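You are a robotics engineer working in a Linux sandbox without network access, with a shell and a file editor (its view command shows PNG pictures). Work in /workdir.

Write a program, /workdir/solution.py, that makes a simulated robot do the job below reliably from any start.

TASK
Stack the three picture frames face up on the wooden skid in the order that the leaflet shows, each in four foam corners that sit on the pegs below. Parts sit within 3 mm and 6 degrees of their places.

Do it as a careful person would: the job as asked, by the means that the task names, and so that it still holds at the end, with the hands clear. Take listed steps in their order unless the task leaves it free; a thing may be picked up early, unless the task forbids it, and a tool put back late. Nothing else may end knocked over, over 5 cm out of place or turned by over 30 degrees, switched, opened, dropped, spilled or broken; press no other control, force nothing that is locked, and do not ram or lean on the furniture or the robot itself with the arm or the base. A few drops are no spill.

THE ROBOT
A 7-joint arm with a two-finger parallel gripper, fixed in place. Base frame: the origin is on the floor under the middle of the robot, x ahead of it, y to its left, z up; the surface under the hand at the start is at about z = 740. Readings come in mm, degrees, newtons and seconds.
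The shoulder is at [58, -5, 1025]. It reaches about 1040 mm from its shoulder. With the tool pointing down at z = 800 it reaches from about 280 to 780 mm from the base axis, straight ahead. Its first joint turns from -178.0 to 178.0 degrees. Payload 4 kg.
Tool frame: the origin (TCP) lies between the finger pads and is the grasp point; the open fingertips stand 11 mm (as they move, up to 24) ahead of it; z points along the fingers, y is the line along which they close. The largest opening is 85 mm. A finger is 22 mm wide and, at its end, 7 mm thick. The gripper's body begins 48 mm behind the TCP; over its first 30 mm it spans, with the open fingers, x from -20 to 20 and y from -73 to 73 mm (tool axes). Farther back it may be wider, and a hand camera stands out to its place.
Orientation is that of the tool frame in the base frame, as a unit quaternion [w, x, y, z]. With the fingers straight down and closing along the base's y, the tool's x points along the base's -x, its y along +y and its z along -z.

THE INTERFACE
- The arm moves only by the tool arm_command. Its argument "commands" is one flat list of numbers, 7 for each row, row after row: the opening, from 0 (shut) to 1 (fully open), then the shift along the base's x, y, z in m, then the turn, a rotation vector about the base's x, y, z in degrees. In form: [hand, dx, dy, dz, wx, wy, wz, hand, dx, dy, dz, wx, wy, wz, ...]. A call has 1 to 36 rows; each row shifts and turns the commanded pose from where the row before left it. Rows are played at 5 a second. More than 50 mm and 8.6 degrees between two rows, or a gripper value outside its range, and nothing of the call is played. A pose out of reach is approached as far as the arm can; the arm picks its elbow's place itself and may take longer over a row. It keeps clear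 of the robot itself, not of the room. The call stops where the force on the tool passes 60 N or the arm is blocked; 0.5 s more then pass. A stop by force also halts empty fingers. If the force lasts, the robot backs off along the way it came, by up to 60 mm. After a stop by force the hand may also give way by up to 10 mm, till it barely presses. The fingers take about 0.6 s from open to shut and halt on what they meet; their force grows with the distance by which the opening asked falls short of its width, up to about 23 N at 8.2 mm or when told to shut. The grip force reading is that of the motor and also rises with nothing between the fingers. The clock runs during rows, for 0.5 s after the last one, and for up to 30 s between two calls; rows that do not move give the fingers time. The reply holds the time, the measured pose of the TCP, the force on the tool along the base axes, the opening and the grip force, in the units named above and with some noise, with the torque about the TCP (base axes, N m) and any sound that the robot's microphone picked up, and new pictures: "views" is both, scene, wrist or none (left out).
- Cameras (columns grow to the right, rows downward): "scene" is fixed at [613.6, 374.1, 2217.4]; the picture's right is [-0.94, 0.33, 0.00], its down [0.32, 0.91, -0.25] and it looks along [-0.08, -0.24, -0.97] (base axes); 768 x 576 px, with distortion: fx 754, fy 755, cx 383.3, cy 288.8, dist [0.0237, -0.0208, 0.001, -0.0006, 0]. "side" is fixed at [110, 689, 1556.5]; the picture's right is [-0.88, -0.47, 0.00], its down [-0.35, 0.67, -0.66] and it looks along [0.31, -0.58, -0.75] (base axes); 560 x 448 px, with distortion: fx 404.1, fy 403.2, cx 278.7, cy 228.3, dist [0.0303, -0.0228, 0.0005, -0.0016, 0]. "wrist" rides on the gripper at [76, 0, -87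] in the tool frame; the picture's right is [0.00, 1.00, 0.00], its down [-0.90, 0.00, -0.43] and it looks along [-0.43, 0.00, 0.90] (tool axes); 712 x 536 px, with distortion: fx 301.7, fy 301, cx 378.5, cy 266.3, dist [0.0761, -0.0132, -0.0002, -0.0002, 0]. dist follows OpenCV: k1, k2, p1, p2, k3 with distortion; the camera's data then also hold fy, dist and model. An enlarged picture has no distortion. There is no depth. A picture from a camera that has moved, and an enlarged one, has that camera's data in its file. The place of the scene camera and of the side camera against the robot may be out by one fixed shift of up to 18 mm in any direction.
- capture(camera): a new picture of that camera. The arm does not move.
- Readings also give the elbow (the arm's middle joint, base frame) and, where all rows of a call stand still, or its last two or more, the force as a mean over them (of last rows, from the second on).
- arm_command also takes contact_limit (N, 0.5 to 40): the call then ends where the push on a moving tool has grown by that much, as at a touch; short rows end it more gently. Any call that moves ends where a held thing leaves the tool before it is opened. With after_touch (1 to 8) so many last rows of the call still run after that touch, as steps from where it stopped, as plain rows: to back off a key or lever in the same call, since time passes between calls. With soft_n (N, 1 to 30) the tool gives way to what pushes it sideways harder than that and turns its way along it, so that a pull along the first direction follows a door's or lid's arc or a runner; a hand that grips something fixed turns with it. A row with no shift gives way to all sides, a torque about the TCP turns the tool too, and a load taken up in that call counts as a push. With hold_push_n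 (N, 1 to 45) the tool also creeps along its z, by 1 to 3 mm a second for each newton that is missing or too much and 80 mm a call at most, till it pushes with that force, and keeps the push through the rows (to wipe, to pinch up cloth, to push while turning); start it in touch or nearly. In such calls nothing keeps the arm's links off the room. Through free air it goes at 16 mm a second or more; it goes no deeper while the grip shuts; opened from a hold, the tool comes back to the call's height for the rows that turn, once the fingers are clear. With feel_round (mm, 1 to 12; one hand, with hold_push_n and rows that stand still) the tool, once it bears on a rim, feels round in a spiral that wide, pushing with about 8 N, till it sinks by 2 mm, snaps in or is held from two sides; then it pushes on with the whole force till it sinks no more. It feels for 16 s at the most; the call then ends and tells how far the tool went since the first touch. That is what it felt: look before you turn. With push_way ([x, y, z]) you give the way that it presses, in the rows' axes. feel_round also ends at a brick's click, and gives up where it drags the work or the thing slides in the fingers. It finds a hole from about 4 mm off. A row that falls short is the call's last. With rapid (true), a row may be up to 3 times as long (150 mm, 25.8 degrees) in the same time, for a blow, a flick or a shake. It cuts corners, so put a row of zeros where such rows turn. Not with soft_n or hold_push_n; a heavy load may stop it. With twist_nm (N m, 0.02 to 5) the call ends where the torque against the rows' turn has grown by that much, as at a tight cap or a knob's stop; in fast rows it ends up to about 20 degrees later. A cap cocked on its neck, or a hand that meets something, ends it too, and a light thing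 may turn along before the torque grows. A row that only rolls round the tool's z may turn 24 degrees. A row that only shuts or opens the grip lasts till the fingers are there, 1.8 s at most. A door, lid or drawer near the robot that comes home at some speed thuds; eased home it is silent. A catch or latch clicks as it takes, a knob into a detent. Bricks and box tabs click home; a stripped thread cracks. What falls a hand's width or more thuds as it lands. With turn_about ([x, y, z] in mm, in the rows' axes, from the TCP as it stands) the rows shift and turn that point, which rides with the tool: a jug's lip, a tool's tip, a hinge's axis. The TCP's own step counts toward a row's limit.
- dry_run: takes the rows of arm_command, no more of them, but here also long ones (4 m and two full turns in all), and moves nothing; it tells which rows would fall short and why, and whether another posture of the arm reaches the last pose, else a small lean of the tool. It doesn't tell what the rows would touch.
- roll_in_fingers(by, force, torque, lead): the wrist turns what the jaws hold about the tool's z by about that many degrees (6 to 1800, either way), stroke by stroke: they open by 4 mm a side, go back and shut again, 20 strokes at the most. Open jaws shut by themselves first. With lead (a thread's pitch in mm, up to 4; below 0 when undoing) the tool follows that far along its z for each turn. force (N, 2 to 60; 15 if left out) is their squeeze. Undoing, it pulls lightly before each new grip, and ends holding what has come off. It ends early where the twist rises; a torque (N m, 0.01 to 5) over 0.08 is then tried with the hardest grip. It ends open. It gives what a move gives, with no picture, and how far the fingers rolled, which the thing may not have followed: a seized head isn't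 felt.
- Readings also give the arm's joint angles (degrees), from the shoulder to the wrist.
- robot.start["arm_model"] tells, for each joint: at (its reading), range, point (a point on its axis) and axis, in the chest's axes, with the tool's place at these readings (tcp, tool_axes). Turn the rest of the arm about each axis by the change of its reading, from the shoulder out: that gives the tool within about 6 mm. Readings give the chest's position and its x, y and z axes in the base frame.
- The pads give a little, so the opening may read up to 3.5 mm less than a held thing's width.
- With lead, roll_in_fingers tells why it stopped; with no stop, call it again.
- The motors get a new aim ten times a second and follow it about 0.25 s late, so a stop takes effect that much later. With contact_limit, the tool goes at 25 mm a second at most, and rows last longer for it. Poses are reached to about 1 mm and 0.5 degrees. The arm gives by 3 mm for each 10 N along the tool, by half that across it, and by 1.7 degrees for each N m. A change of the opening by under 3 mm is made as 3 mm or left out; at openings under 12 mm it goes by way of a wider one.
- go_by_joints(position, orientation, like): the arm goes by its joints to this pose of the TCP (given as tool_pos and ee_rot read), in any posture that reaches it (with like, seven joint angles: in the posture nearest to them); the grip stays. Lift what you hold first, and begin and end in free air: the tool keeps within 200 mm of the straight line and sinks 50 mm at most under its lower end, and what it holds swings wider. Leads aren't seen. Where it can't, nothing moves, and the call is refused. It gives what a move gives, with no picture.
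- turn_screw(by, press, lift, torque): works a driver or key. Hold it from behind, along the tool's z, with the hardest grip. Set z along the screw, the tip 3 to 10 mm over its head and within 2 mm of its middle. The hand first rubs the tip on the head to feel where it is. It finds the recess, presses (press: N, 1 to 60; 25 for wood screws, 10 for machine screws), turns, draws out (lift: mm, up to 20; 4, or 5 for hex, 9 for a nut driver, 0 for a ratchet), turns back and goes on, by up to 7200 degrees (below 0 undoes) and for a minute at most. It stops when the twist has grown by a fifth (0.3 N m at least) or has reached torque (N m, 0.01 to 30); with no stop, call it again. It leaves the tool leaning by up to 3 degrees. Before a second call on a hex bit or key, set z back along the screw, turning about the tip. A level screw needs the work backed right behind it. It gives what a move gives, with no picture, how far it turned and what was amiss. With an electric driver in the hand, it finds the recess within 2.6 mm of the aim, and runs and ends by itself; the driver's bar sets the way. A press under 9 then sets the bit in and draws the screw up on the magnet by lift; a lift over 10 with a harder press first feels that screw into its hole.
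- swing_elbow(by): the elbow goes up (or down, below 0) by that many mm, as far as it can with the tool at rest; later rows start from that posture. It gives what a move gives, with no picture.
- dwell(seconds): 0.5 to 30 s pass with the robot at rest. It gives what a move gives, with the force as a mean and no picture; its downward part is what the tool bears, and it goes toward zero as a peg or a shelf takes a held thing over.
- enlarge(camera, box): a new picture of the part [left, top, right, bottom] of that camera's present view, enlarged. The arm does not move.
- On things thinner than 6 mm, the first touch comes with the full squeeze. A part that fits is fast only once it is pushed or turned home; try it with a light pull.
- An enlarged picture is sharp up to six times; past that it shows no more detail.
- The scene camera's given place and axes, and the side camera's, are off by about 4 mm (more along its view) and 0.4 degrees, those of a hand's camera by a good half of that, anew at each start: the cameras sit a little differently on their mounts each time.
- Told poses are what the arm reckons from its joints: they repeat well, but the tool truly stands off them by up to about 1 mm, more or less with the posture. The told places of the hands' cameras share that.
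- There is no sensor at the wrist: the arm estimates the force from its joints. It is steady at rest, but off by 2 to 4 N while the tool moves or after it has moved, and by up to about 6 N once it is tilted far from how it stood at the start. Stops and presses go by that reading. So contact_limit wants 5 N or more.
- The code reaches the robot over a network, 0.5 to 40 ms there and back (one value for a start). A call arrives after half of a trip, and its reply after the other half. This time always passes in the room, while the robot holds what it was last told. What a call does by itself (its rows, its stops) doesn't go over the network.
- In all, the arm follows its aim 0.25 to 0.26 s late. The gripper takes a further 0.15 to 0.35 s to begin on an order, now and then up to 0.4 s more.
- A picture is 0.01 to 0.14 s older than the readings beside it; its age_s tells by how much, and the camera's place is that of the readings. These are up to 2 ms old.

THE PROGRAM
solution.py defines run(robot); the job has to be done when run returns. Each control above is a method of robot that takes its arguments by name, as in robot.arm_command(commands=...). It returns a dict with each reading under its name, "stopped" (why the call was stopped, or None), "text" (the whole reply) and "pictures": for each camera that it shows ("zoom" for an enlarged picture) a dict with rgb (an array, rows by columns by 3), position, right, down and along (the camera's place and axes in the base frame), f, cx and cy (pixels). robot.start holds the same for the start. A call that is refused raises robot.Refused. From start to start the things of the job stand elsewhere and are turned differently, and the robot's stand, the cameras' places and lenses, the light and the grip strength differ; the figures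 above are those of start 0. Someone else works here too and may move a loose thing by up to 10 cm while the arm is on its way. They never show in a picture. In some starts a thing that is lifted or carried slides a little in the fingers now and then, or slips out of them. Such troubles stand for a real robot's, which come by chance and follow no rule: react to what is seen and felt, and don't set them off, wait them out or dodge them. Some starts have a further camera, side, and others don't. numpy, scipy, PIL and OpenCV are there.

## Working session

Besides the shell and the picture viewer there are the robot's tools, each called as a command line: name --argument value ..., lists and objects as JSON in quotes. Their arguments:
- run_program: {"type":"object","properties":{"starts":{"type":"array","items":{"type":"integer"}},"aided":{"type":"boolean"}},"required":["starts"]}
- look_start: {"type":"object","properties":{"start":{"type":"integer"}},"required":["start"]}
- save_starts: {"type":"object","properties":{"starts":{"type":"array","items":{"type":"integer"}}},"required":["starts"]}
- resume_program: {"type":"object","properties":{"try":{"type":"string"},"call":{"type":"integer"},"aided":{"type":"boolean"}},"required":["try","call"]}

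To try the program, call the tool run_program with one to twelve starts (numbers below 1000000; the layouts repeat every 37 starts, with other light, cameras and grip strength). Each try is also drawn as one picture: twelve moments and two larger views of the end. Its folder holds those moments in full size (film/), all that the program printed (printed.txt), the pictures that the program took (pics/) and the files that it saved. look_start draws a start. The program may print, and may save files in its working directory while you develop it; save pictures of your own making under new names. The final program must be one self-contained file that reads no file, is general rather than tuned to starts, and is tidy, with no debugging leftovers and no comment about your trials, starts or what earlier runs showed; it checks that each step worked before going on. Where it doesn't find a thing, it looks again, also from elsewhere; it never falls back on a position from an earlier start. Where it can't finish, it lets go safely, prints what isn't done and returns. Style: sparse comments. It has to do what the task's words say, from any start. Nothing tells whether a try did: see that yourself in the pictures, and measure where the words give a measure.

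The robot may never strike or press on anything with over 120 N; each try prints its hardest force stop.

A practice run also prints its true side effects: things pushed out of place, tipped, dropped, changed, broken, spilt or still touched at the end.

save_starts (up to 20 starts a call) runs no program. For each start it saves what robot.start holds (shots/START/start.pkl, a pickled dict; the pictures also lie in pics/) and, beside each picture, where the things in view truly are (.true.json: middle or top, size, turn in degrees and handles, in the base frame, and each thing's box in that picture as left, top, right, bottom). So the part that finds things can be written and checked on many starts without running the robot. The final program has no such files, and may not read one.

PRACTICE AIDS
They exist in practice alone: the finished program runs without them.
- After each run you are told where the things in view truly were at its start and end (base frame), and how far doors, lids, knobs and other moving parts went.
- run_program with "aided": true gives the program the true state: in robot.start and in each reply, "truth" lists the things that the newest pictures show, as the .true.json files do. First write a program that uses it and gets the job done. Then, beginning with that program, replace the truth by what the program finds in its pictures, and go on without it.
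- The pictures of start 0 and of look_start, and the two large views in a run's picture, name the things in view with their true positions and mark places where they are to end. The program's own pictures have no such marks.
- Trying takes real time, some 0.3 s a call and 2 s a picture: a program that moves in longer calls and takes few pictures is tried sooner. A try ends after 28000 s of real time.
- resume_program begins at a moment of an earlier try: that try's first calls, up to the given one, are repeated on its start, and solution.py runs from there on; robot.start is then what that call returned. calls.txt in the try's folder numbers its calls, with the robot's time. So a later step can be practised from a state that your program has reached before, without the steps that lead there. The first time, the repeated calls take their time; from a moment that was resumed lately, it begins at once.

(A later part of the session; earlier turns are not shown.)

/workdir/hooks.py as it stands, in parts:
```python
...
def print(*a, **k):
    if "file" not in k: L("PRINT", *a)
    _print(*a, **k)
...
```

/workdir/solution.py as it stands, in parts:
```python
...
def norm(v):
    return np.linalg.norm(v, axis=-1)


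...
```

run_program --starts '[20,21,22,23,24,25,26,27,28]'

```text
start 20: the program ran to its end; ended at 645 s after 397 calls; force stops 0; side effects: none; picture: runs/022_start20/film.png
truly, at the start (base frame, mm): wooden skid middle [335.0, 382.0, 757.0], turned -55.0 degrees; foam stacking corner middle [395.0, 161.0, 765.0], turned -133.0 degrees; foam stacking corner middle [445.0, 211.0, 765.0], turned 62.0 degrees; foam stacking corner middle [610.0, 126.0, 765.0], turned -86.0 degrees; foam stacking corner middle [450.0, 488.0, 759.0], turned 3.0 degrees; black picture frame middle [136.0, 492.0, 754.0], turned 44.0 degrees; foam stacking corner middle [451.0, 105.0, 765.0], turned -133.0 degrees; foam stacking corner middle [508.0, 161.0, 765.0], turned -43.0 degrees; foam stacking corner middle [564.0, 218.0, 765.0], turned -46.0 degrees; foam stacking corner middle [494.0, 264.0, 765.0], turned 32.0 degrees; red picture frame middle [207.0, 666.0, 754.0], turned -46.0 degrees; foam stacking corner middle [491.0, 30.0, 765.0], turned -54.0 degrees; foam stacking corner middle [809.0, 179.0, 759.0], turned 35.0 degrees; foam stacking corner middle [641.0, 17.0, 759.0], turned 36.0 degrees; foam stacking corner middle [570.0, 313.0, 765.0], turned -97.0 degrees; gold picture frame middle [-14.0, 585.0, 754.0], turned -135.0 degrees
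truly, at the end (base frame, mm): wooden skid middle [335.0, 382.0, 757.0], turned -55.0 degrees; foam stacking corner middle [334.0, 293.0, 786.0], turned 35.0 degrees; foam stacking corner middle [252.0, 411.0, 786.0], turned -55.0 degrees; foam stacking corner middle [420.0, 352.0, 848.0], turned 125.0 degrees; foam stacking corner middle [420.0, 353.0, 786.0], turned 125.0 degrees; black picture frame middle [336.0, 381.0, 789.0], turned 125.0 degrees; foam stacking corner middle [334.0, 293.0, 817.0], turned 36.0 degrees; foam stacking corner middle [337.0, 471.0, 817.0], turned -145.0 degrees; foam stacking corner middle [252.0, 411.0, 817.0], turned -55.0 degrees; foam stacking corner middle [336.0, 471.0, 786.0], turned -145.0 degrees; red picture frame middle [336.0, 381.0, 820.0], turned -56.0 degrees; foam stacking corner middle [338.0, 470.0, 848.0], turned -145.0 degrees; foam stacking corner middle [334.0, 293.0, 848.0], turned 35.0 degrees; foam stacking corner middle [252.0, 412.0, 848.0], turned -55.0 degrees; foam stacking corner middle [420.0, 352.0, 817.0], turned 125.0 degrees; gold picture frame middle [336.0, 382.0, 851.0], turned -55.0 degrees
Setback: the corner is not where it was.
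Done: the three frames are stacked.

start 21: the program ran to its end; ended at 582 s after 364 calls; force stops 0; side effects: none; picture: runs/022_start21/film.png
truly, at the start (base frame, mm): wooden skid middle [387.0, 479.0, 757.0], turned -45.0 degrees; foam stacking corner middle [584.0, 68.0, 759.0], turned -26.0 degrees; foam stacking corner middle [497.0, 571.0, 759.0], turned 168.0 degrees; foam stacking corner middle [389.0, 292.0, 764.0], turned -80.0 degrees; foam stacking corner middle [573.0, 480.0, 764.0], turned 150.0 degrees; black picture frame middle [186.0, 575.0, 754.0], turned 45.0 degrees; foam stacking corner middle [457.0, 142.0, 759.0], turned 50.0 degrees; foam stacking corner middle [543.0, 267.0, 765.0], turned -43.0 degrees; foam stacking corner middle [560.0, 351.0, 765.0], turned 86.0 degrees; foam stacking corner middle [806.0, 287.0, 759.0], turned 136.0 degrees; red picture frame middle [253.0, 751.0, 754.0], turned -45.0 degrees; foam stacking corner middle [543.0, 154.0, 765.0], turned 135.0 degrees; foam stacking corner middle [646.0, 133.0, 759.0], turned 62.0 degrees; foam stacking corner middle [712.0, 202.0, 759.0], turned 173.0 degrees; foam stacking corner middle [670.0, 307.0, 765.0], turned -152.0 degrees; gold picture frame middle [9.0, 705.0, 754.0], turned -35.0 degrees
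truly, at the end (base frame, mm): wooden skid middle [388.0, 480.0, 757.0], turned -45.0 degrees; foam stacking corner middle [301.0, 495.0, 848.0], turned -46.0 degrees; foam stacking corner middle [475.0, 465.0, 786.0], turned 135.0 degrees; foam stacking corner middle [300.0, 495.0, 786.0], turned -45.0 degrees; foam stacking corner middle [374.0, 568.0, 786.0], turned -135.0 degrees; black picture frame middle [388.0, 480.0, 789.0], turned 134.0 degrees; foam stacking corner middle [301.0, 495.0, 817.0], turned -45.0 degrees; foam stacking corner middle [476.0, 465.0, 817.0], turned 135.0 degrees; foam stacking corner middle [401.0, 392.0, 786.0], turned 45.0 degrees; foam stacking corner middle [401.0, 392.0, 848.0], turned 44.0 degrees; red picture frame middle [389.0, 479.0, 820.0], turned -46.0 degrees; foam stacking corner middle [402.0, 392.0, 817.0], turned 44.0 degrees; foam stacking corner middle [373.0, 569.0, 848.0], turned -135.0 degrees; foam stacking corner middle [476.0, 464.0, 848.0], turned 134.0 degrees; foam stacking corner middle [374.0, 568.0, 817.0], turned -135.0 degrees; gold picture frame middle [388.0, 480.0, 851.0], turned -46.0 degrees
Done: the three frames are stacked.

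start 22: the program ran to its end; ended at 862 s after 435 calls; force stops 0; side effects: none; picture: runs/022_start22/film.png
truly, at the start (base frame, mm): wooden skid middle [432.0, 394.0, 757.0], turned 42.0 degrees; foam stacking corner middle [411.0, 139.0, 763.0], turned -22.0 degrees; foam stacking corner middle [300.0, 302.0, 759.0], turned 92.0 degrees; foam stacking corner middle [486.0, 197.0, 765.0], turned 117.0 degrees; foam stacking corner middle [606.0, 299.0, 765.0], turned 25.0 degrees; black picture frame middle [219.0, 481.0, 754.0], turned 45.0 degrees; foam stacking corner middle [462.0, 85.0, 763.0], turned 143.0 degrees; foam stacking corner middle [569.0, 167.0, 765.0], turned -94.0 degrees; foam stacking corner middle [639.0, 217.0, 765.0], turned -45.0 degrees; foam stacking corner middle [694.0, 275.0, 765.0], turned 45.0 degrees; red picture frame middle [248.0, 700.0, 754.0], turned -136.0 degrees; foam stacking corner middle [560.0, 40.0, 765.0], turned -134.0 degrees; foam stacking corner middle [737.0, 117.0, 763.0], turned 79.0 degrees; foam stacking corner middle [685.0, -35.0, 759.0], turned -109.0 degrees; foam stacking corner middle [803.0, 243.0, 764.0], turned 10.0 degrees; gold picture frame middle [62.0, 566.0, 754.0], turned 113.0 degrees
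truly, at the end (base frame, mm): wooden skid middle [432.0, 395.0, 757.0], turned 42.0 degrees; foam stacking corner middle [344.0, 386.0, 786.0], turned -48.0 degrees; foam stacking corner middle [413.0, 308.0, 786.0], turned 41.0 degrees; foam stacking corner middle [452.0, 481.0, 786.0], turned -138.0 degrees; foam stacking corner middle [520.0, 403.0, 786.0], turned 131.0 degrees; black picture frame middle [433.0, 395.0, 789.0], turned 41.0 degrees; foam stacking corner middle [345.0, 386.0, 817.0], turned -48.0 degrees; foam stacking corner middle [413.0, 308.0, 817.0], turned 42.0 degrees; foam stacking corner middle [521.0, 403.0, 817.0], turned 132.0 degrees; foam stacking corner middle [452.0, 482.0, 817.0], turned -139.0 degrees; red picture frame middle [432.0, 394.0, 820.0], turned -138.0 degrees; foam stacking corner middle [413.0, 307.0, 848.0], turned 42.0 degrees; foam stacking corner middle [453.0, 482.0, 848.0], turned -138.0 degrees; foam stacking corner middle [345.0, 386.0, 848.0], turned -48.0 degrees; foam stacking corner middle [521.0, 403.0, 848.0], turned 132.0 degrees; gold picture frame middle [433.0, 395.0, 851.0], turned 42.0 degrees
Setback: the corner slipped out of the fingers.
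Done: the three frames are stacked.

start 23: the program ran to its end; ended at 711 s after 418 calls; force stops 0; side effects: none; picture: runs/022_start23/film.png
truly, at the start (base frame, mm): wooden skid middle [455.0, 276.0, 757.0], turned -89.0 degrees; foam stacking corner middle [355.0, -91.0, 765.0], turned 106.0 degrees; foam stacking corner middle [314.0, 198.0, 759.0], turned -174.0 degrees; foam stacking corner middle [309.0, 281.0, 759.0], turned 7.0 degrees; foam stacking corner middle [592.0, 309.0, 759.0], turned 50.0 degrees; black picture frame middle [344.0, 501.0, 754.0], turned -168.0 degrees; foam stacking corner middle [467.0, -81.0, 765.0], turned -110.0 degrees; foam stacking corner middle [423.0, 5.0, 765.0], turned -88.0 degrees; foam stacking corner middle [503.0, 5.0, 765.0], turned -91.0 degrees; foam stacking corner middle [768.0, -100.0, 759.0], turned 131.0 degrees; red picture frame middle [621.0, 612.0, 754.0], turned -177.0 degrees; foam stacking corner middle [452.0, -196.0, 759.0], turned -99.0 degrees; foam stacking corner middle [425.0, 84.0, 765.0], turned -148.0 degrees; foam stacking corner middle [573.0, 20.0, 765.0], turned 120.0 degrees; foam stacking corner middle [562.0, 113.0, 765.0], turned -63.0 degrees; gold picture frame middle [352.0, 721.0, 753.0], turned 107.0 degrees
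truly, at the end (base frame, mm): wooden skid middle [455.0, 276.0, 757.0], turned -90.0 degrees; foam stacking corner middle [507.0, 349.0, 848.0], turned -180.0 degrees; foam stacking corner middle [402.0, 348.0, 786.0], turned -89.0 degrees; foam stacking corner middle [506.0, 348.0, 786.0], turned -179.0 degrees; foam stacking corner middle [507.0, 204.0, 786.0], turned 90.0 degrees; black picture frame middle [454.0, 276.0, 789.0], turned -89.0 degrees; foam stacking corner middle [507.0, 203.0, 848.0], turned 91.0 degrees; foam stacking corner middle [506.0, 349.0, 817.0], turned -180.0 degrees; foam stacking corner middle [403.0, 348.0, 817.0], turned -89.0 degrees; foam stacking corner middle [404.0, 203.0, 848.0], turned 0.0 degrees; red picture frame middle [455.0, 276.0, 820.0], turned -90.0 degrees; foam stacking corner middle [403.0, 349.0, 848.0], turned -89.0 degrees; foam stacking corner middle [404.0, 204.0, 786.0], turned 0.0 degrees; foam stacking corner middle [404.0, 203.0, 817.0], turned 0.0 degrees; foam stacking corner middle [507.0, 203.0, 817.0], turned 91.0 degrees; gold picture frame middle [455.0, 276.0, 851.0], turned 90.0 degrees
Setback: the corner slipped out of the fingers.
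Done: the three frames are stacked.

start 24: the program ran to its end; ended at 610 s after 376 calls; force stops 0; side effects: none; picture: runs/022_start24/film.png
truly, at the start (base frame, mm): wooden skid middle [352.0, 444.0, 757.0], turned -45.0 degrees; foam stacking corner middle [429.0, 592.0, 759.0], turned -65.0 degrees; foam stacking corner middle [419.0, 259.0, 765.0], turned -38.0 degrees; foam stacking corner middle [631.0, 374.0, 765.0], turned -118.0 degrees; foam stacking corner middle [564.0, 417.0, 765.0], turned -21.0 degrees; black picture frame middle [125.0, 534.0, 754.0], turned 39.0 degrees; foam stacking corner middle [436.0, 105.0, 763.0], turned 17.0 degrees; foam stacking corner middle [508.0, 232.0, 765.0], turned -43.0 degrees; foam stacking corner middle [564.0, 288.0, 765.0], turned -46.0 degrees; foam stacking corner middle [249.0, 319.0, 759.0], turned 159.0 degrees; red picture frame middle [202.0, 751.0, 754.0], turned 40.0 degrees; foam stacking corner middle [650.0, 53.0, 759.0], turned -54.0 degrees; foam stacking corner middle [554.0, 49.0, 759.0], turned -143.0 degrees; foam stacking corner middle [633.0, 209.0, 765.0], turned 97.0 degrees; foam stacking corner middle [782.0, 311.0, 759.0], turned -171.0 degrees; gold picture frame middle [5.0, 665.0, 754.0], turned 69.0 degrees
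truly, at the end (base frame, mm): wooden skid middle [352.0, 444.0, 757.0], turned -45.0 degrees; foam stacking corner middle [338.0, 532.0, 786.0], turned -135.0 degrees; foam stacking corner middle [264.0, 458.0, 786.0], turned -45.0 degrees; foam stacking corner middle [264.0, 458.0, 817.0], turned -45.0 degrees; foam stacking corner middle [366.0, 357.0, 786.0], turned 45.0 degrees; black picture frame middle [352.0, 444.0, 789.0], turned 135.0 degrees; foam stacking corner middle [366.0, 356.0, 817.0], turned 45.0 degrees; foam stacking corner middle [338.0, 532.0, 817.0], turned -135.0 degrees; foam stacking corner middle [441.0, 430.0, 817.0], turned 135.0 degrees; foam stacking corner middle [441.0, 430.0, 786.0], turned 135.0 degrees; red picture frame middle [353.0, 445.0, 820.0], turned 135.0 degrees; foam stacking corner middle [366.0, 356.0, 848.0], turned 45.0 degrees; foam stacking corner middle [338.0, 532.0, 848.0], turned -135.0 degrees; foam stacking corner middle [442.0, 430.0, 848.0], turned 135.0 degrees; foam stacking corner middle [264.0, 458.0, 848.0], turned -45.0 degrees; gold picture frame middle [352.0, 444.0, 851.0], turned 135.0 degrees
Done: the three frames are stacked.

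start 25: the program ran to its end; ended at 649 s after 379 calls; force stops 0; side effects: none; picture: runs/022_start25/film.png
truly, at the start (base frame, mm): wooden skid middle [498.0, 24.0, 757.0], turned -90.0 degrees; foam stacking corner middle [657.0, 15.0, 759.0], turned 7.0 degrees; foam stacking corner middle [355.0, 12.0, 759.0], turned 136.0 degrees; foam stacking corner middle [338.0, -361.0, 763.0], turned -72.0 degrees; foam stacking corner middle [333.0, -127.0, 762.0], turned -94.0 degrees; black picture frame middle [438.0, 225.0, 754.0], turned 0.0 degrees; foam stacking corner middle [453.0, -405.0, 759.0], turned 61.0 degrees; foam stacking corner middle [473.0, -245.0, 765.0], turned -88.0 degrees; foam stacking corner middle [553.0, -245.0, 765.0], turned -91.0 degrees; foam stacking corner middle [773.0, -415.0, 759.0], turned 114.0 degrees; red picture frame middle [610.0, 302.0, 754.0], turned -90.0 degrees; foam stacking corner middle [629.0, -442.0, 759.0], turned -166.0 degrees; foam stacking corner middle [657.0, -316.0, 765.0], turned -6.0 degrees; foam stacking corner middle [543.0, -140.0, 765.0], turned -64.0 degrees; foam stacking corner middle [546.0, -447.0, 759.0], turned 106.0 degrees; gold picture frame middle [427.0, 455.0, 754.0], turned 151.0 degrees
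truly, at the end (base frame, mm): wooden skid middle [498.0, 24.0, 757.0], turned -90.0 degrees; foam stacking corner middle [550.0, 95.0, 786.0], turned 180.0 degrees; foam stacking corner middle [550.0, -49.0, 786.0], turned 90.0 degrees; foam stacking corner middle [446.0, -49.0, 817.0], turned 0.0 degrees; foam stacking corner middle [446.0, -49.0, 786.0], turned 0.0 degrees; black picture frame middle [498.0, 22.0, 789.0], turned 90.0 degrees; foam stacking corner middle [550.0, -50.0, 848.0], turned 90.0 degrees; foam stacking corner middle [550.0, -50.0, 817.0], turned 90.0 degrees; foam stacking corner middle [550.0, 95.0, 817.0], turned 180.0 degrees; foam stacking corner middle [446.0, -49.0, 848.0], turned 0.0 degrees; red picture frame middle [498.0, 22.0, 820.0], turned -90.0 degrees; foam stacking corner middle [446.0, 95.0, 848.0], turned -91.0 degrees; foam stacking corner middle [446.0, 95.0, 817.0], turned -91.0 degrees; foam stacking corner middle [446.0, 95.0, 786.0], turned -90.0 degrees; foam stacking corner middle [550.0, 95.0, 848.0], turned 180.0 degrees; gold picture frame middle [498.0, 23.0, 851.0], turned 90.0 degrees
Done: the three frames are stacked.

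start 26: the program ran to its end; ended at 670 s after 410 calls; force stops 0; side effects: none; picture: runs/022_start26/film.png
truly, at the start (base frame, mm): wooden skid middle [482.0, -138.0, 757.0], turned -88.0 degrees; foam stacking corner middle [435.0, -304.0, 765.0], turned -93.0 degrees; foam stacking corner middle [668.0, -593.0, 759.0], turned 89.0 degrees; foam stacking corner middle [322.0, -186.0, 759.0], turned 138.0 degrees; foam stacking corner middle [523.0, -322.0, 765.0], turned -10.0 degrees; black picture frame middle [385.0, 89.0, 754.0], turned -2.0 degrees; foam stacking corner middle [350.0, -428.0, 765.0], turned -113.0 degrees; foam stacking corner middle [426.0, -382.0, 765.0], turned -91.0 degrees; foam stacking corner middle [503.0, -395.0, 765.0], turned -91.0 degrees; foam stacking corner middle [426.0, -511.0, 765.0], turned -120.0 degrees; red picture frame middle [582.0, 258.0, 754.0], turned 110.0 degrees; foam stacking corner middle [559.0, -569.0, 759.0], turned 100.0 degrees; foam stacking corner middle [343.0, -563.0, 759.0], turned -121.0 degrees; foam stacking corner middle [300.0, -305.0, 765.0], turned -84.0 degrees; foam stacking corner middle [597.0, -309.0, 765.0], turned -119.0 degrees; gold picture frame middle [388.0, 256.0, 754.0], turned -9.0 degrees
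truly, at the end (base frame, mm): wooden skid middle [483.0, -139.0, 757.0], turned -88.0 degrees; foam stacking corner middle [532.0, -65.0, 786.0], turned -178.0 degrees; foam stacking corner middle [432.0, -214.0, 848.0], turned 2.0 degrees; foam stacking corner middle [538.0, -209.0, 786.0], turned 92.0 degrees; foam stacking corner middle [428.0, -69.0, 786.0], turned -88.0 degrees; black picture frame middle [483.0, -139.0, 789.0], turned -88.0 degrees; foam stacking corner middle [432.0, -214.0, 817.0], turned 2.0 degrees; foam stacking corner middle [533.0, -65.0, 817.0], turned -178.0 degrees; foam stacking corner middle [428.0, -69.0, 817.0], turned -87.0 degrees; foam stacking corner middle [538.0, -210.0, 848.0], turned 92.0 degrees; red picture frame middle [483.0, -139.0, 820.0], turned 93.0 degrees; foam stacking corner middle [533.0, -64.0, 848.0], turned -178.0 degrees; foam stacking corner middle [428.0, -69.0, 848.0], turned -87.0 degrees; foam stacking corner middle [538.0, -209.0, 817.0], turned 92.0 degrees; foam stacking corner middle [433.0, -213.0, 786.0], turned 2.0 degrees; gold picture frame middle [482.0, -139.0, 851.0], turned -88.0 degrees
Setback: the corner slipped out of the fingers.
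Done: the three frames are stacked.

start 27: the program ran to its end; ended at 582 s after 363 calls; force stops 0; side effects: none; picture: runs/022_start27/film.png
truly, at the start (base frame, mm): wooden skid middle [463.0, 15.0, 757.0], turned -90.0 degrees; foam stacking corner middle [593.0, -179.0, 765.0], turned 21.0 degrees; foam stacking corner middle [333.0, 19.0, 759.0], turned 178.0 degrees; foam stacking corner middle [453.0, -152.0, 765.0], turned 156.0 degrees; foam stacking corner middle [605.0, -85.0, 759.0], turned 34.0 degrees; black picture frame middle [366.0, 233.0, 754.0], turned -1.0 degrees; foam stacking corner middle [548.0, -423.0, 759.0], turned 49.0 degrees; foam stacking corner middle [415.0, -276.0, 765.0], turned 93.0 degrees; foam stacking corner middle [506.0, -277.0, 765.0], turned 21.0 degrees; foam stacking corner middle [610.0, 49.0, 759.0], turned 32.0 degrees; red picture frame middle [601.0, 364.0, 754.0], turned -89.0 degrees; foam stacking corner middle [324.0, -242.0, 765.0], turned 135.0 degrees; foam stacking corner middle [379.0, -419.0, 759.0], turned 140.0 degrees; foam stacking corner middle [277.0, -363.0, 759.0], turned 175.0 degrees; foam stacking corner middle [797.0, -304.0, 759.0], turned -98.0 degrees; gold picture frame middle [378.0, 417.0, 754.0], turned -164.0 degrees
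truly, at the end (base frame, mm): wooden skid middle [463.0, 15.0, 757.0], turned -90.0 degrees; foam stacking corner middle [515.0, -57.0, 817.0], turned 91.0 degrees; foam stacking corner middle [515.0, -56.0, 786.0], turned 90.0 degrees; foam stacking corner middle [411.0, 87.0, 786.0], turned -89.0 degrees; foam stacking corner middle [411.0, -57.0, 786.0], turned 0.0 degrees; black picture frame middle [463.0, 16.0, 789.0], turned 90.0 degrees; foam stacking corner middle [411.0, 87.0, 848.0], turned -88.0 degrees; foam stacking corner middle [411.0, -57.0, 817.0], turned 0.0 degrees; foam stacking corner middle [411.0, 87.0, 817.0], turned -88.0 degrees; foam stacking corner middle [515.0, 88.0, 786.0], turned 180.0 degrees; red picture frame middle [463.0, 16.0, 820.0], turned -90.0 degrees; foam stacking corner middle [516.0, 88.0, 817.0], turned 180.0 degrees; foam stacking corner middle [516.0, 87.0, 848.0], turned 180.0 degrees; foam stacking corner middle [515.0, -57.0, 848.0], turned 91.0 degrees; foam stacking corner middle [411.0, -57.0, 848.0], turned 0.0 degrees; gold picture frame middle [463.0, 16.0, 851.0], turned -90.0 degrees
Done: the three frames are stacked.

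start 28: the program ran to its end; ended at 956 s after 501 calls; force stops 0; side effects: none; picture: runs/022_start28/film.png
truly, at the start (base frame, mm): wooden skid middle [464.0, 190.0, 757.0], turned 173.0 degrees; foam stacking corner middle [342.0, -134.0, 763.0], turned 157.0 degrees; foam stacking corner middle [473.0, 35.0, 765.0], turned 92.0 degrees; foam stacking corner middle [627.0, 152.0, 759.0], turned -60.0 degrees; foam stacking corner middle [642.0, -43.0, 765.0], turned 106.0 degrees; black picture frame middle [438.0, 425.0, 754.0], turned 0.0 degrees; foam stacking corner middle [393.0, -45.0, 765.0], turned -178.0 degrees; foam stacking corner middle [473.0, -45.0, 765.0], turned -88.0 degrees; foam stacking corner middle [540.0, -38.0, 765.0], turned -9.0 degrees; foam stacking corner middle [795.0, -237.0, 759.0], turned 145.0 degrees; red picture frame middle [610.0, 502.0, 754.0], turned -90.0 degrees; foam stacking corner middle [478.0, -125.0, 765.0], turned 15.0 degrees; foam stacking corner middle [512.0, -269.0, 759.0], turned 147.0 degrees; foam stacking corner middle [663.0, -207.0, 759.0], turned 77.0 degrees; foam stacking corner middle [644.0, 36.0, 765.0], turned 172.0 degrees; gold picture frame middle [408.0, 644.0, 754.0], turned 111.0 degrees
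truly, at the end (base frame, mm): wooden skid middle [464.0, 190.0, 757.0], turned 172.0 degrees; foam stacking corner middle [544.0, 232.0, 848.0], turned 172.0 degrees; foam stacking corner middle [400.0, 251.0, 786.0], turned -98.0 degrees; foam stacking corner middle [543.0, 232.0, 786.0], turned 173.0 degrees; foam stacking corner middle [387.0, 148.0, 817.0], turned -7.0 degrees; black picture frame middle [465.0, 191.0, 789.0], turned -8.0 degrees; foam stacking corner middle [400.0, 252.0, 817.0], turned -98.0 degrees; foam stacking corner middle [387.0, 149.0, 786.0], turned -7.0 degrees; foam stacking corner middle [543.0, 232.0, 817.0], turned 173.0 degrees; foam stacking corner middle [530.0, 130.0, 848.0], turned 82.0 degrees; red picture frame middle [465.0, 190.0, 820.0], turned 173.0 degrees; foam stacking corner middle [530.0, 129.0, 817.0], turned 83.0 degrees; foam stacking corner middle [386.0, 148.0, 848.0], turned -7.0 degrees; foam stacking corner middle [400.0, 253.0, 848.0], turned -98.0 degrees; foam stacking corner middle [529.0, 130.0, 786.0], turned 82.0 degrees; gold picture frame middle [464.0, 191.0, 851.0], turned 172.0 degrees
Setback: the corner is not where it was.
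Setback: the corner slipped out of the fingers.
Setback: the corner slipped out of the fingers.
Done: the three frames are stacked.
```

```bash
cd /workdir && cat > ends.py <<'E'
import sys,numpy as np
# line: start | skid x y yaw | corners x y z yaw ... | black red gold: x y z yaw
for line in open(sys.argv[1]):
    if not line.strip(): continue
    s,sk,cs,fs=line.split('|'); sx,sy,sa=map(float,sk.split())
    C=np.array(cs.replace(',',' ').split(),float).reshape(-1,4); F=np.array(fs.replace(',',' ').split(),float).reshape(-1,4)
    a=np.radians(sa); R=np.array([[np.cos(a),np.sin(a)],[-np.sin(a),np.cos(a)]])
    p=(C[:,:2]-[sx,sy])@R.T; e=np.linalg.norm(np.abs(p)-[71.8,51.8],axis=1)
    k=np.where(p[:,1]<0,np.where(p[:,0]<0,0,1),np.where(p[:,0]>0,2,3)); dy=(C[:,3]-sa-90*k+180)%360-180
    slots={(int(q),int(z)) for q,z in zip(k,C[:,2])}
    full=slots=={(q,z) for q in range(4) for z in (786,817,848)}
    f=np.linalg.norm(F[:,:2]-[sx,sy],axis=1); fy=(F[:,3]-sa+90)%180-90
    print(s,'12 slots filled',full,f'corner max {e.max():.1f} mm {np.abs(dy).max():.0f} deg | frames z',F[:,2].astype(int),f'max {f.max():.1f} mm {np.abs(fy).max():.0f} deg')
E
cat > ends22.txt <<'E'
20|335 382 -55|334 293 786 35,252 411 786 -55,420 352 848 125,420 353 786 125,334 293 817 36,337 471 817 -145,252 411 817 -55,336 471 786 -145,338 470 848 -145,334 293 848 35,252 412 848 -55,420 352 817 125|336 381 789 125,336 381 820 -56,336 382 851 -55
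21|388 480 -45|301 495 848 -46,475 465 786 135,300 495 786 -45,374 568 786 -135,301 495 817 -45,476 465 817 135,401 392 786 45,401 392 848 44,402 392 817 44,373 569 848 -135,476 464 848 134,374 568 817 -135|388 480 789 134,389 479 820 -46,388 480 851 -46
22|432 395 42|344 386 786 -48,413 308 786 41,452 481 786 -138,520 403 786 131,345 386 817 -48,413 308 817 42,521 403 817 132,452 482 817 -139,413 307 848 42,453 482 848 -138,345 386 848 -48,521 403 848 132|433 395 789 41,432 394 820 -138,433 395 851 42
23|455 276 -90|507 349 848 -180,402 348 786 -89,506 348 786 -179,507 204 786 90,507 203 848 91,506 349 817 -180,403 348 817 -89,404 203 848 0,403 349 848 -89,404 204 786 0,404 203 817 0,507 203 817 91|454 276 789 -89,455 276 820 -90,455 276 851 90
24|352 444 -45|338 532 786 -135,264 458 786 -45,264 458 817 -45,366 357 786 45,366 356 817 45,338 532 817 -135,441 430 817 135,441 430 786 135,366 356 848 45,338 532 848 -135,442 430 848 135,264 458 848 -45|352 444 789 135,353 445 820 135,352 444 851 135
25|498 24 -90|550 95 786 180,550 -49 786 90,446 -49 817 0,446 -49 786 0,550 -50 848 90,550 -50 817 90,550 95 817 180,446 -49 848 0,446 95 848 -91,446 95 817 -91,446 95 786 -90,550 95 848 180|498 22 789 90,498 22 820 -90,498 23 851 90
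26|483 -139 -88|532 -65 786 -178,432 -214 848 2,538 -209 786 92,428 -69 786 -88,432 -214 817 2,533 -65 817 -178,428 -69 817 -87,538 -210 848 92,533 -64 848 -178,428 -69 848 -87,538 -209 817 92,433 -213 786 2|483 -139 789 -88,483 -139 820 93,482 -139 851 -88
27|463 15 -90|515 -57 817 91,515 -56 786 90,411 87 786 -89,411 -57 786 0,411 87 848 -88,411 -57 817 0,411 87 817 -88,515 88 786 180,516 88 817 180,516 87 848 180,515 -57 848 91,411 -57 848 0|463 16 789 90,463 16 820 -90,463 16 851 -90
28|464 190 172|544 232 848 172,400 251 786 -98,543 232 786 173,387 148 817 -7,400 252 817 -98,387 149 786 -7,543 232 817 173,530 130 848 82,530 129 817 83,386 148 848 -7,400 253 848 -98,529 130 786 82|465 191 789 -8,465 190 820 173,464 191 851 172
E
python3 ends.py ends22.txt; cmp solution.py bak/solution_final_09.py && echo same file; grep -il thud runs/022_*/calls.txt runs/022_*/printed.txt; head -5 runs/022_start28/calls.txt
```

```text
20 12 slots filled True corner max 1.8 mm 1 deg | frames z [789 820 851] max 1.4 mm 1 deg
21 12 slots filled True corner max 2.0 mm 1 deg | frames z [789 820 851] max 1.4 mm 1 deg
22 12 slots filled True corner max 2.3 mm 1 deg | frames z [789 820 851] max 1.0 mm 1 deg
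23 12 slots filled True corner max 1.4 mm 1 deg | frames z [789 820 851] max 1.0 mm 1 deg
24 12 slots filled True corner max 2.6 mm 0 deg | frames z [789 820 851] max 1.4 mm 0 deg
25 12 slots filled True corner max 2.2 mm 1 deg | frames z [789 820 851] max 2.0 mm 0 deg
26 12 slots filled True corner max 2.3 mm 1 deg | frames z [789 820 851] max 1.0 mm 1 deg
27 12 slots filled True corner max 1.7 mm 2 deg | frames z [789 820 851] max 1.0 mm 0 deg
28 12 slots filled True corner max 2.5 mm 1 deg | frames z [789 820 851] max 1.4 mm 1 deg
same file
1 1.0 s arm_command
2 14.3 s go_by_joints
3 15.3 s arm_command
4 15.3 s capture
5 17.9 s enlarge
```

run_program --starts '[29,30,31,32,33,34,35,36]'

```text
start 29: the program ran to its end; ended at 756 s after 428 calls; force stops 0; side effects: none; picture: runs/023_start29/film.png
truly, at the start (base frame, mm): wooden skid middle [428.0, 457.0, 757.0], turned -46.0 degrees; foam stacking corner middle [786.0, 149.0, 759.0], turned 43.0 degrees; foam stacking corner middle [856.0, 423.0, 759.0], turned 24.0 degrees; foam stacking corner middle [677.0, 118.0, 762.0], turned -164.0 degrees; foam stacking corner middle [688.0, 347.0, 765.0], turned -112.0 degrees; black picture frame middle [201.0, 544.0, 754.0], turned 137.0 degrees; foam stacking corner middle [354.0, 318.0, 759.0], turned 94.0 degrees; foam stacking corner middle [599.0, 209.0, 765.0], turned -122.0 degrees; foam stacking corner middle [635.0, 288.0, 765.0], turned -46.0 degrees; foam stacking corner middle [558.0, 523.0, 759.0], turned 144.0 degrees; red picture frame middle [279.0, 739.0, 754.0], turned -44.0 degrees; foam stacking corner middle [589.0, 67.0, 765.0], turned 67.0 degrees; foam stacking corner middle [501.0, 153.0, 765.0], turned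 -6.0 degrees; foam stacking corner middle [629.0, 424.0, 765.0], turned -92.0 degrees; foam stacking corner middle [739.0, 295.0, 765.0], turned 148.0 degrees; gold picture frame middle [45.0, 682.0, 754.0], turned -44.0 degrees
truly, at the end (base frame, mm): wooden skid middle [428.0, 457.0, 757.0], turned -46.0 degrees; foam stacking corner middle [440.0, 368.0, 848.0], turned 44.0 degrees; foam stacking corner middle [341.0, 473.0, 848.0], turned -46.0 degrees; foam stacking corner middle [516.0, 442.0, 848.0], turned 135.0 degrees; foam stacking corner middle [515.0, 442.0, 817.0], turned 135.0 degrees; black picture frame middle [429.0, 457.0, 789.0], turned 134.0 degrees; foam stacking corner middle [416.0, 544.0, 786.0], turned -136.0 degrees; foam stacking corner middle [416.0, 545.0, 817.0], turned -136.0 degrees; foam stacking corner middle [440.0, 369.0, 786.0], turned 44.0 degrees; foam stacking corner middle [515.0, 442.0, 786.0], turned 134.0 degrees; red picture frame middle [429.0, 458.0, 820.0], turned -46.0 degrees; foam stacking corner middle [416.0, 544.0, 848.0], turned -136.0 degrees; foam stacking corner middle [341.0, 473.0, 817.0], turned -45.0 degrees; foam stacking corner middle [341.0, 473.0, 786.0], turned -46.0 degrees; foam stacking corner middle [440.0, 369.0, 817.0], turned 44.0 degrees; gold picture frame middle [428.0, 457.0, 851.0], turned -46.0 degrees
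Setback: the corner slipped out of the fingers.
Done: the three frames are stacked.

start 30: the program ran to its end; ended at 999 s after 494 calls; force stops 0; side effects: none; picture: runs/023_start30/film.png
truly, at the start (base frame, mm): wooden skid middle [563.0, 265.0, 757.0], turned -90.0 degrees; foam stacking corner middle [496.0, -185.0, 759.0], turned -178.0 degrees; foam stacking corner middle [437.0, 78.0, 765.0], turned -21.0 degrees; foam stacking corner middle [716.0, -212.0, 759.0], turned -82.0 degrees; foam stacking corner middle [429.0, -77.0, 765.0], turned 129.0 degrees; black picture frame middle [642.0, 487.0, 754.0], turned 168.0 degrees; foam stacking corner middle [413.0, 284.0, 759.0], turned -59.0 degrees; foam stacking corner middle [523.0, 5.0, 765.0], turned -88.0 degrees; foam stacking corner middle [603.0, 5.0, 765.0], turned -91.0 degrees; foam stacking corner middle [713.0, 182.0, 759.0], turned 81.0 degrees; red picture frame middle [693.0, 642.0, 754.0], turned 178.0 degrees; foam stacking corner middle [601.0, -182.0, 759.0], turned -42.0 degrees; foam stacking corner middle [416.0, 192.0, 759.0], turned -158.0 degrees; foam stacking corner middle [837.0, -63.0, 759.0], turned -121.0 degrees; foam stacking corner middle [683.0, -17.0, 765.0], turned -52.0 degrees; gold picture frame middle [458.0, 555.0, 754.0], turned -179.0 degrees
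truly, at the end (base frame, mm): wooden skid middle [563.0, 266.0, 757.0], turned -90.0 degrees; foam stacking corner middle [511.0, 339.0, 848.0], turned -90.0 degrees; foam stacking corner middle [511.0, 193.0, 786.0], turned 0.0 degrees; foam stacking corner middle [511.0, 194.0, 848.0], turned 0.0 degrees; foam stacking corner middle [511.0, 194.0, 817.0], turned 0.0 degrees; black picture frame middle [564.0, 266.0, 789.0], turned -90.0 degrees; foam stacking corner middle [615.0, 194.0, 786.0], turned 90.0 degrees; foam stacking corner middle [615.0, 194.0, 817.0], turned 90.0 degrees; foam stacking corner middle [615.0, 339.0, 817.0], turned 180.0 degrees; foam stacking corner middle [511.0, 338.0, 786.0], turned -90.0 degrees; red picture frame middle [563.0, 266.0, 820.0], turned -90.0 degrees; foam stacking corner middle [615.0, 339.0, 848.0], turned -180.0 degrees; foam stacking corner middle [615.0, 338.0, 786.0], turned -180.0 degrees; foam stacking corner middle [615.0, 195.0, 848.0], turned 90.0 degrees; foam stacking corner middle [511.0, 338.0, 817.0], turned -89.0 degrees; gold picture frame middle [563.0, 266.0, 851.0], turned -89.0 degrees
Done: the three frames are stacked.

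start 31: the program ran to its end; ended at 731 s after 396 calls; force stops 0; side effects: none; picture: runs/023_start31/film.png
truly, at the start (base frame, mm): wooden skid middle [454.0, 396.0, 757.0], turned -44.0 degrees; foam stacking corner middle [455.0, 177.0, 765.0], turned 135.0 degrees; foam stacking corner middle [541.0, 113.0, 765.0], turned -8.0 degrees; foam stacking corner middle [535.0, 515.0, 759.0], turned -160.0 degrees; foam stacking corner middle [777.0, 315.0, 764.0], turned 115.0 degrees; black picture frame middle [216.0, 469.0, 754.0], turned -130.0 degrees; foam stacking corner middle [287.0, 368.0, 759.0], turned 173.0 degrees; foam stacking corner middle [612.0, 191.0, 765.0], turned -43.0 degrees; foam stacking corner middle [668.0, 247.0, 765.0], turned -46.0 degrees; foam stacking corner middle [721.0, 59.0, 759.0], turned -53.0 degrees; red picture frame middle [318.0, 745.0, 754.0], turned -130.0 degrees; foam stacking corner middle [534.0, 252.0, 765.0], turned -144.0 degrees; foam stacking corner middle [668.0, 134.0, 765.0], turned 45.0 degrees; foam stacking corner middle [810.0, 131.0, 759.0], turned -85.0 degrees; foam stacking corner middle [966.0, 301.0, 759.0], turned 149.0 degrees; gold picture frame middle [106.0, 655.0, 754.0], turned 56.0 degrees
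truly, at the end (base frame, mm): wooden skid middle [454.0, 397.0, 757.0], turned -44.0 degrees; foam stacking corner middle [470.0, 310.0, 786.0], turned 46.0 degrees; foam stacking corner middle [367.0, 410.0, 817.0], turned -44.0 degrees; foam stacking corner middle [543.0, 384.0, 786.0], turned 136.0 degrees; foam stacking corner middle [471.0, 310.0, 817.0], turned 45.0 degrees; black picture frame middle [454.0, 397.0, 789.0], turned -44.0 degrees; foam stacking corner middle [367.0, 410.0, 786.0], turned -44.0 degrees; foam stacking corner middle [543.0, 383.0, 817.0], turned 136.0 degrees; foam stacking corner middle [439.0, 485.0, 817.0], turned -134.0 degrees; foam stacking corner middle [439.0, 486.0, 848.0], turned -134.0 degrees; red picture frame middle [455.0, 397.0, 820.0], turned -44.0 degrees; foam stacking corner middle [439.0, 485.0, 786.0], turned -134.0 degrees; foam stacking corner middle [543.0, 382.0, 848.0], turned 136.0 degrees; foam stacking corner middle [367.0, 409.0, 848.0], turned -44.0 degrees; foam stacking corner middle [966.0, 301.0, 759.0], turned 149.0 degrees; gold picture frame middle [106.0, 655.0, 754.0], turned 56.0 degrees
Setback: the corner is not where it was.
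Setback: no corner can be taken.
Setback: no corner can be taken.
Setback: no corner can be taken.
Setback: no corner can be taken.
Not done: there were too many setbacks. Not in place: 1 x gold frame, 1 x corner

start 32: the program ran to its end; ended at 749 s after 433 calls; force stops 0; side effects: none; picture: runs/023_start32/film.png
truly, at the start (base frame, mm): wooden skid middle [481.0, -97.0, 757.0], turned -9.0 degrees; foam stacking corner middle [315.0, -146.0, 759.0], turned -97.0 degrees; foam stacking corner middle [305.0, -23.0, 759.0], turned -88.0 degrees; foam stacking corner middle [503.0, -265.0, 765.0], turned 179.0 degrees; foam stacking corner middle [606.0, -249.0, 765.0], turned -131.0 degrees; black picture frame middle [368.0, 140.0, 754.0], turned -3.0 degrees; foam stacking corner middle [650.0, -529.0, 759.0], turned 19.0 degrees; foam stacking corner middle [423.0, -345.0, 765.0], turned -88.0 degrees; foam stacking corner middle [503.0, -345.0, 765.0], turned -91.0 degrees; foam stacking corner middle [349.0, -559.0, 759.0], turned 107.0 degrees; red picture frame middle [565.0, 295.0, 754.0], turned -60.0 degrees; foam stacking corner middle [328.0, -311.0, 765.0], turned -129.0 degrees; foam stacking corner middle [441.0, -261.0, 765.0], turned -92.0 degrees; foam stacking corner middle [606.0, -420.0, 765.0], turned 113.0 degrees; foam stacking corner middle [298.0, -396.0, 764.0], turned -103.0 degrees; gold picture frame middle [373.0, 337.0, 754.0], turned 89.0 degrees
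truly, at the end (base frame, mm): wooden skid middle [482.0, -97.0, 757.0], turned -9.0 degrees; foam stacking corner middle [403.0, -137.0, 786.0], turned -9.0 degrees; foam stacking corner middle [545.0, -160.0, 786.0], turned 81.0 degrees; foam stacking corner middle [561.0, -58.0, 786.0], turned 171.0 degrees; foam stacking corner middle [561.0, -58.0, 817.0], turned 171.0 degrees; black picture frame middle [482.0, -98.0, 789.0], turned -9.0 degrees; foam stacking corner middle [403.0, -138.0, 848.0], turned -9.0 degrees; foam stacking corner middle [403.0, -137.0, 817.0], turned -9.0 degrees; foam stacking corner middle [419.0, -35.0, 817.0], turned -99.0 degrees; foam stacking corner middle [544.0, -162.0, 848.0], turned 81.0 degrees; red picture frame middle [482.0, -98.0, 820.0], turned -9.0 degrees; foam stacking corner middle [545.0, -161.0, 817.0], turned 81.0 degrees; foam stacking corner middle [418.0, -35.0, 786.0], turned -99.0 degrees; foam stacking corner middle [561.0, -58.0, 848.0], turned 171.0 degrees; foam stacking corner middle [419.0, -35.0, 848.0], turned -99.0 degrees; gold picture frame middle [482.0, -96.0, 851.0], turned 171.0 degrees
Setback: the corner slipped out of the fingers.
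Done: the three frames are stacked.

start 33: the program ran to its end; ended at 939 s after 518 calls; force stops 0; side effects: none; picture: runs/023_start33/film.png
truly, at the start (base frame, mm): wooden skid middle [513.0, 15.0, 757.0], turned -90.0 degrees; foam stacking corner middle [556.0, -389.0, 762.0], turned -171.0 degrees; foam stacking corner middle [481.0, -447.0, 759.0], turned -68.0 degrees; foam stacking corner middle [415.0, -294.0, 765.0], turned -10.0 degrees; foam stacking corner middle [485.0, -133.0, 765.0], turned -16.0 degrees; black picture frame middle [426.0, 300.0, 754.0], turned -171.0 degrees; foam stacking corner middle [379.0, -33.0, 759.0], turned 167.0 degrees; foam stacking corner middle [474.0, -211.0, 765.0], turned 175.0 degrees; foam stacking corner middle [549.0, -279.0, 765.0], turned -135.0 degrees; foam stacking corner middle [794.0, -293.0, 759.0], turned 159.0 degrees; red picture frame middle [674.0, 355.0, 754.0], turned -80.0 degrees; foam stacking corner middle [624.0, -183.0, 765.0], turned -95.0 degrees; foam stacking corner middle [347.0, -113.0, 763.0], turned -24.0 degrees; foam stacking corner middle [394.0, -437.0, 759.0], turned -138.0 degrees; foam stacking corner middle [663.0, 16.0, 759.0], turned 3.0 degrees; gold picture frame middle [398.0, 466.0, 753.0], turned -15.0 degrees
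truly, at the end (base frame, mm): wooden skid middle [513.0, 15.0, 757.0], turned -90.0 degrees; foam stacking corner middle [460.0, -57.0, 817.0], turned 0.0 degrees; foam stacking corner middle [565.0, 87.0, 848.0], turned -179.0 degrees; foam stacking corner middle [461.0, 88.0, 817.0], turned -90.0 degrees; foam stacking corner middle [461.0, 87.0, 786.0], turned -90.0 degrees; black picture frame middle [514.0, 15.0, 789.0], turned -90.0 degrees; foam stacking corner middle [565.0, -57.0, 786.0], turned 90.0 degrees; foam stacking corner middle [460.0, -57.0, 848.0], turned -1.0 degrees; foam stacking corner middle [566.0, 87.0, 817.0], turned 180.0 degrees; foam stacking corner middle [564.0, -57.0, 848.0], turned 90.0 degrees; red picture frame middle [513.0, 15.0, 820.0], turned -91.0 degrees; foam stacking corner middle [564.0, -57.0, 817.0], turned 90.0 degrees; foam stacking corner middle [461.0, -57.0, 786.0], turned 0.0 degrees; foam stacking corner middle [461.0, 88.0, 848.0], turned -91.0 degrees; foam stacking corner middle [565.0, 87.0, 786.0], turned -180.0 degrees; gold picture frame middle [513.0, 14.0, 851.0], turned -90.0 degrees
Setback: the corner slipped out of the fingers.
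Setback: the corner cannot be taken as it lies.
Setback: the grip on the corner failed.
Setback: there is no clear way.
Setback: the corner cannot be taken as it lies.
Setback: the corner slipped out of the fingers.
Done: the three frames are stacked.

start 34: the program ran to its end; ended at 621 s after 382 calls; force stops 0; side effects: none; picture: runs/023_start34/film.png
truly, at the start (base frame, mm): wooden skid middle [334.0, 364.0, 757.0], turned -52.0 degrees; foam stacking corner middle [728.0, 28.0, 759.0], turned 7.0 degrees; foam stacking corner middle [288.0, 195.0, 759.0], turned -169.0 degrees; foam stacking corner middle [507.0, -25.0, 763.0], turned -80.0 degrees; foam stacking corner middle [423.0, 500.0, 759.0], turned 17.0 degrees; black picture frame middle [135.0, 476.0, 754.0], turned 41.0 degrees; foam stacking corner middle [796.0, 164.0, 759.0], turned -25.0 degrees; foam stacking corner middle [508.0, 161.0, 765.0], turned -43.0 degrees; foam stacking corner middle [576.0, 198.0, 765.0], turned 71.0 degrees; foam stacking corner middle [788.0, 314.0, 759.0], turned 47.0 degrees; red picture frame middle [215.0, 646.0, 754.0], turned -49.0 degrees; foam stacking corner middle [406.0, 117.0, 765.0], turned 87.0 degrees; foam stacking corner middle [441.0, 242.0, 765.0], turned 40.0 degrees; foam stacking corner middle [658.0, 109.0, 762.0], turned -55.0 degrees; foam stacking corner middle [544.0, 400.0, 762.0], turned -146.0 degrees; gold picture frame middle [-11.0, 603.0, 754.0], turned -150.0 degrees
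truly, at the end (base frame, mm): wooden skid middle [334.0, 364.0, 757.0], turned -52.0 degrees; foam stacking corner middle [337.0, 276.0, 848.0], turned 38.0 degrees; foam stacking corner middle [249.0, 389.0, 786.0], turned -52.0 degrees; foam stacking corner middle [421.0, 339.0, 848.0], turned 128.0 degrees; foam stacking corner middle [420.0, 339.0, 786.0], turned 128.0 degrees; black picture frame middle [334.0, 364.0, 789.0], turned 128.0 degrees; foam stacking corner middle [249.0, 389.0, 848.0], turned -52.0 degrees; foam stacking corner middle [332.0, 454.0, 817.0], turned -143.0 degrees; foam stacking corner middle [249.0, 389.0, 817.0], turned -53.0 degrees; foam stacking corner middle [332.0, 454.0, 848.0], turned -143.0 degrees; red picture frame middle [334.0, 364.0, 820.0], turned -52.0 degrees; foam stacking corner middle [420.0, 339.0, 817.0], turned 128.0 degrees; foam stacking corner middle [331.0, 453.0, 786.0], turned -143.0 degrees; foam stacking corner middle [337.0, 276.0, 817.0], turned 38.0 degrees; foam stacking corner middle [337.0, 276.0, 786.0], turned 38.0 degrees; gold picture frame middle [334.0, 364.0, 851.0], turned -52.0 degrees
Done: the three frames are stacked.

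start 35: the program ran to its end; ended at 750 s after 440 calls; force stops 0; side effects: none; picture: runs/023_start35/film.png
truly, at the start (base frame, mm): wooden skid middle [463.0, 359.0, 757.0], turned -136.0 degrees; foam stacking corner middle [448.0, 157.0, 763.0], turned 117.0 degrees; foam stacking corner middle [292.0, 289.0, 759.0], turned -91.0 degrees; foam stacking corner middle [586.0, -35.0, 763.0], turned 33.0 degrees; foam stacking corner middle [670.0, 333.0, 765.0], turned 13.0 degrees; black picture frame middle [260.0, 445.0, 754.0], turned 45.0 degrees; foam stacking corner middle [674.0, -70.0, 759.0], turned -26.0 degrees; foam stacking corner middle [614.0, 126.0, 765.0], turned -43.0 degrees; foam stacking corner middle [670.0, 182.0, 765.0], turned -46.0 degrees; foam stacking corner middle [911.0, 189.0, 759.0], turned 26.0 degrees; red picture frame middle [248.0, 682.0, 754.0], turned -28.0 degrees; foam stacking corner middle [525.0, 198.0, 765.0], turned 130.0 degrees; foam stacking corner middle [558.0, 43.0, 765.0], turned 133.0 degrees; foam stacking corner middle [782.0, 178.0, 765.0], turned -124.0 degrees; foam stacking corner middle [824.0, -21.0, 759.0], turned 81.0 degrees; gold picture frame middle [80.0, 563.0, 753.0], turned -121.0 degrees
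truly, at the end (base frame, mm): wooden skid middle [463.0, 359.0, 757.0], turned -136.0 degrees; foam stacking corner middle [479.0, 446.0, 786.0], turned -136.0 degrees; foam stacking corner middle [552.0, 372.0, 786.0], turned 134.0 degrees; foam stacking corner middle [448.0, 272.0, 848.0], turned 44.0 degrees; foam stacking corner middle [376.0, 347.0, 786.0], turned -46.0 degrees; black picture frame middle [464.0, 360.0, 789.0], turned 44.0 degrees; foam stacking corner middle [480.0, 448.0, 848.0], turned -136.0 degrees; foam stacking corner middle [553.0, 372.0, 817.0], turned 134.0 degrees; foam stacking corner middle [449.0, 272.0, 817.0], turned 44.0 degrees; foam stacking corner middle [553.0, 371.0, 848.0], turned 134.0 degrees; red picture frame middle [464.0, 360.0, 820.0], turned 44.0 degrees; foam stacking corner middle [448.0, 272.0, 786.0], turned 44.0 degrees; foam stacking corner middle [480.0, 447.0, 817.0], turned -136.0 degrees; foam stacking corner middle [376.0, 348.0, 817.0], turned -46.0 degrees; foam stacking corner middle [375.0, 348.0, 848.0], turned -46.0 degrees; gold picture frame middle [463.0, 360.0, 851.0], turned -136.0 degrees
Setback: the corner slipped out of the fingers.
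Setback: the corner slipped out of the fingers.
Done: the three frames are stacked.

start 36: the program ran to its end; ended at 994 s after 543 calls; force stops 0; side effects: none; picture: runs/023_start36/film.png
truly, at the start (base frame, mm): wooden skid middle [386.0, 357.0, 757.0], turned -49.0 degrees; foam stacking corner middle [287.0, 244.0, 759.0], turned -116.0 degrees; foam stacking corner middle [653.0, 233.0, 765.0], turned -164.0 degrees; foam stacking corner middle [567.0, 284.0, 765.0], turned -90.0 degrees; foam stacking corner middle [737.0, -37.0, 759.0], turned 26.0 degrees; black picture frame middle [161.0, 425.0, 754.0], turned 31.0 degrees; foam stacking corner middle [331.0, 153.0, 759.0], turned -52.0 degrees; foam stacking corner middle [543.0, 126.0, 765.0], turned -43.0 degrees; foam stacking corner middle [600.0, 182.0, 765.0], turned -46.0 degrees; foam stacking corner middle [793.0, 54.0, 759.0], turned 165.0 degrees; red picture frame middle [272.0, 571.0, 754.0], turned 140.0 degrees; foam stacking corner middle [508.0, -23.0, 764.0], turned 85.0 degrees; foam stacking corner middle [438.0, 22.0, 759.0], turned -52.0 degrees; foam stacking corner middle [589.0, 59.0, 765.0], turned 30.0 degrees; foam stacking corner middle [846.0, 266.0, 759.0], turned 168.0 degrees; gold picture frame middle [128.0, 659.0, 754.0], turned 43.0 degrees
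truly, at the end (base frame, mm): wooden skid middle [386.0, 356.0, 757.0], turned -49.0 degrees; foam stacking corner middle [472.0, 335.0, 786.0], turned 131.0 degrees; foam stacking corner middle [379.0, 445.0, 817.0], turned -139.0 degrees; foam stacking corner middle [378.0, 445.0, 786.0], turned -139.0 degrees; foam stacking corner middle [300.0, 377.0, 848.0], turned -49.0 degrees; black picture frame middle [386.0, 357.0, 789.0], turned 131.0 degrees; foam stacking corner middle [300.0, 377.0, 786.0], turned -49.0 degrees; foam stacking corner middle [473.0, 335.0, 817.0], turned 131.0 degrees; foam stacking corner middle [394.0, 268.0, 786.0], turned 41.0 degrees; foam stacking corner middle [394.0, 268.0, 848.0], turned 41.0 degrees; red picture frame middle [387.0, 356.0, 820.0], turned 130.0 degrees; foam stacking corner middle [473.0, 335.0, 848.0], turned 131.0 degrees; foam stacking corner middle [301.0, 377.0, 817.0], turned -49.0 degrees; foam stacking corner middle [394.0, 268.0, 817.0], turned 41.0 degrees; foam stacking corner middle [379.0, 445.0, 848.0], turned -139.0 degrees; gold picture frame middle [386.0, 356.0, 851.0], turned 130.0 degrees
Setback: the grip on the corner failed.
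Setback: the corner slipped out of the fingers.
Setback: the corner slipped out of the fingers.
Setback: the corner slipped out of the fingers.
Setback: there is no clear way.
Done: the three frames are stacked.
```

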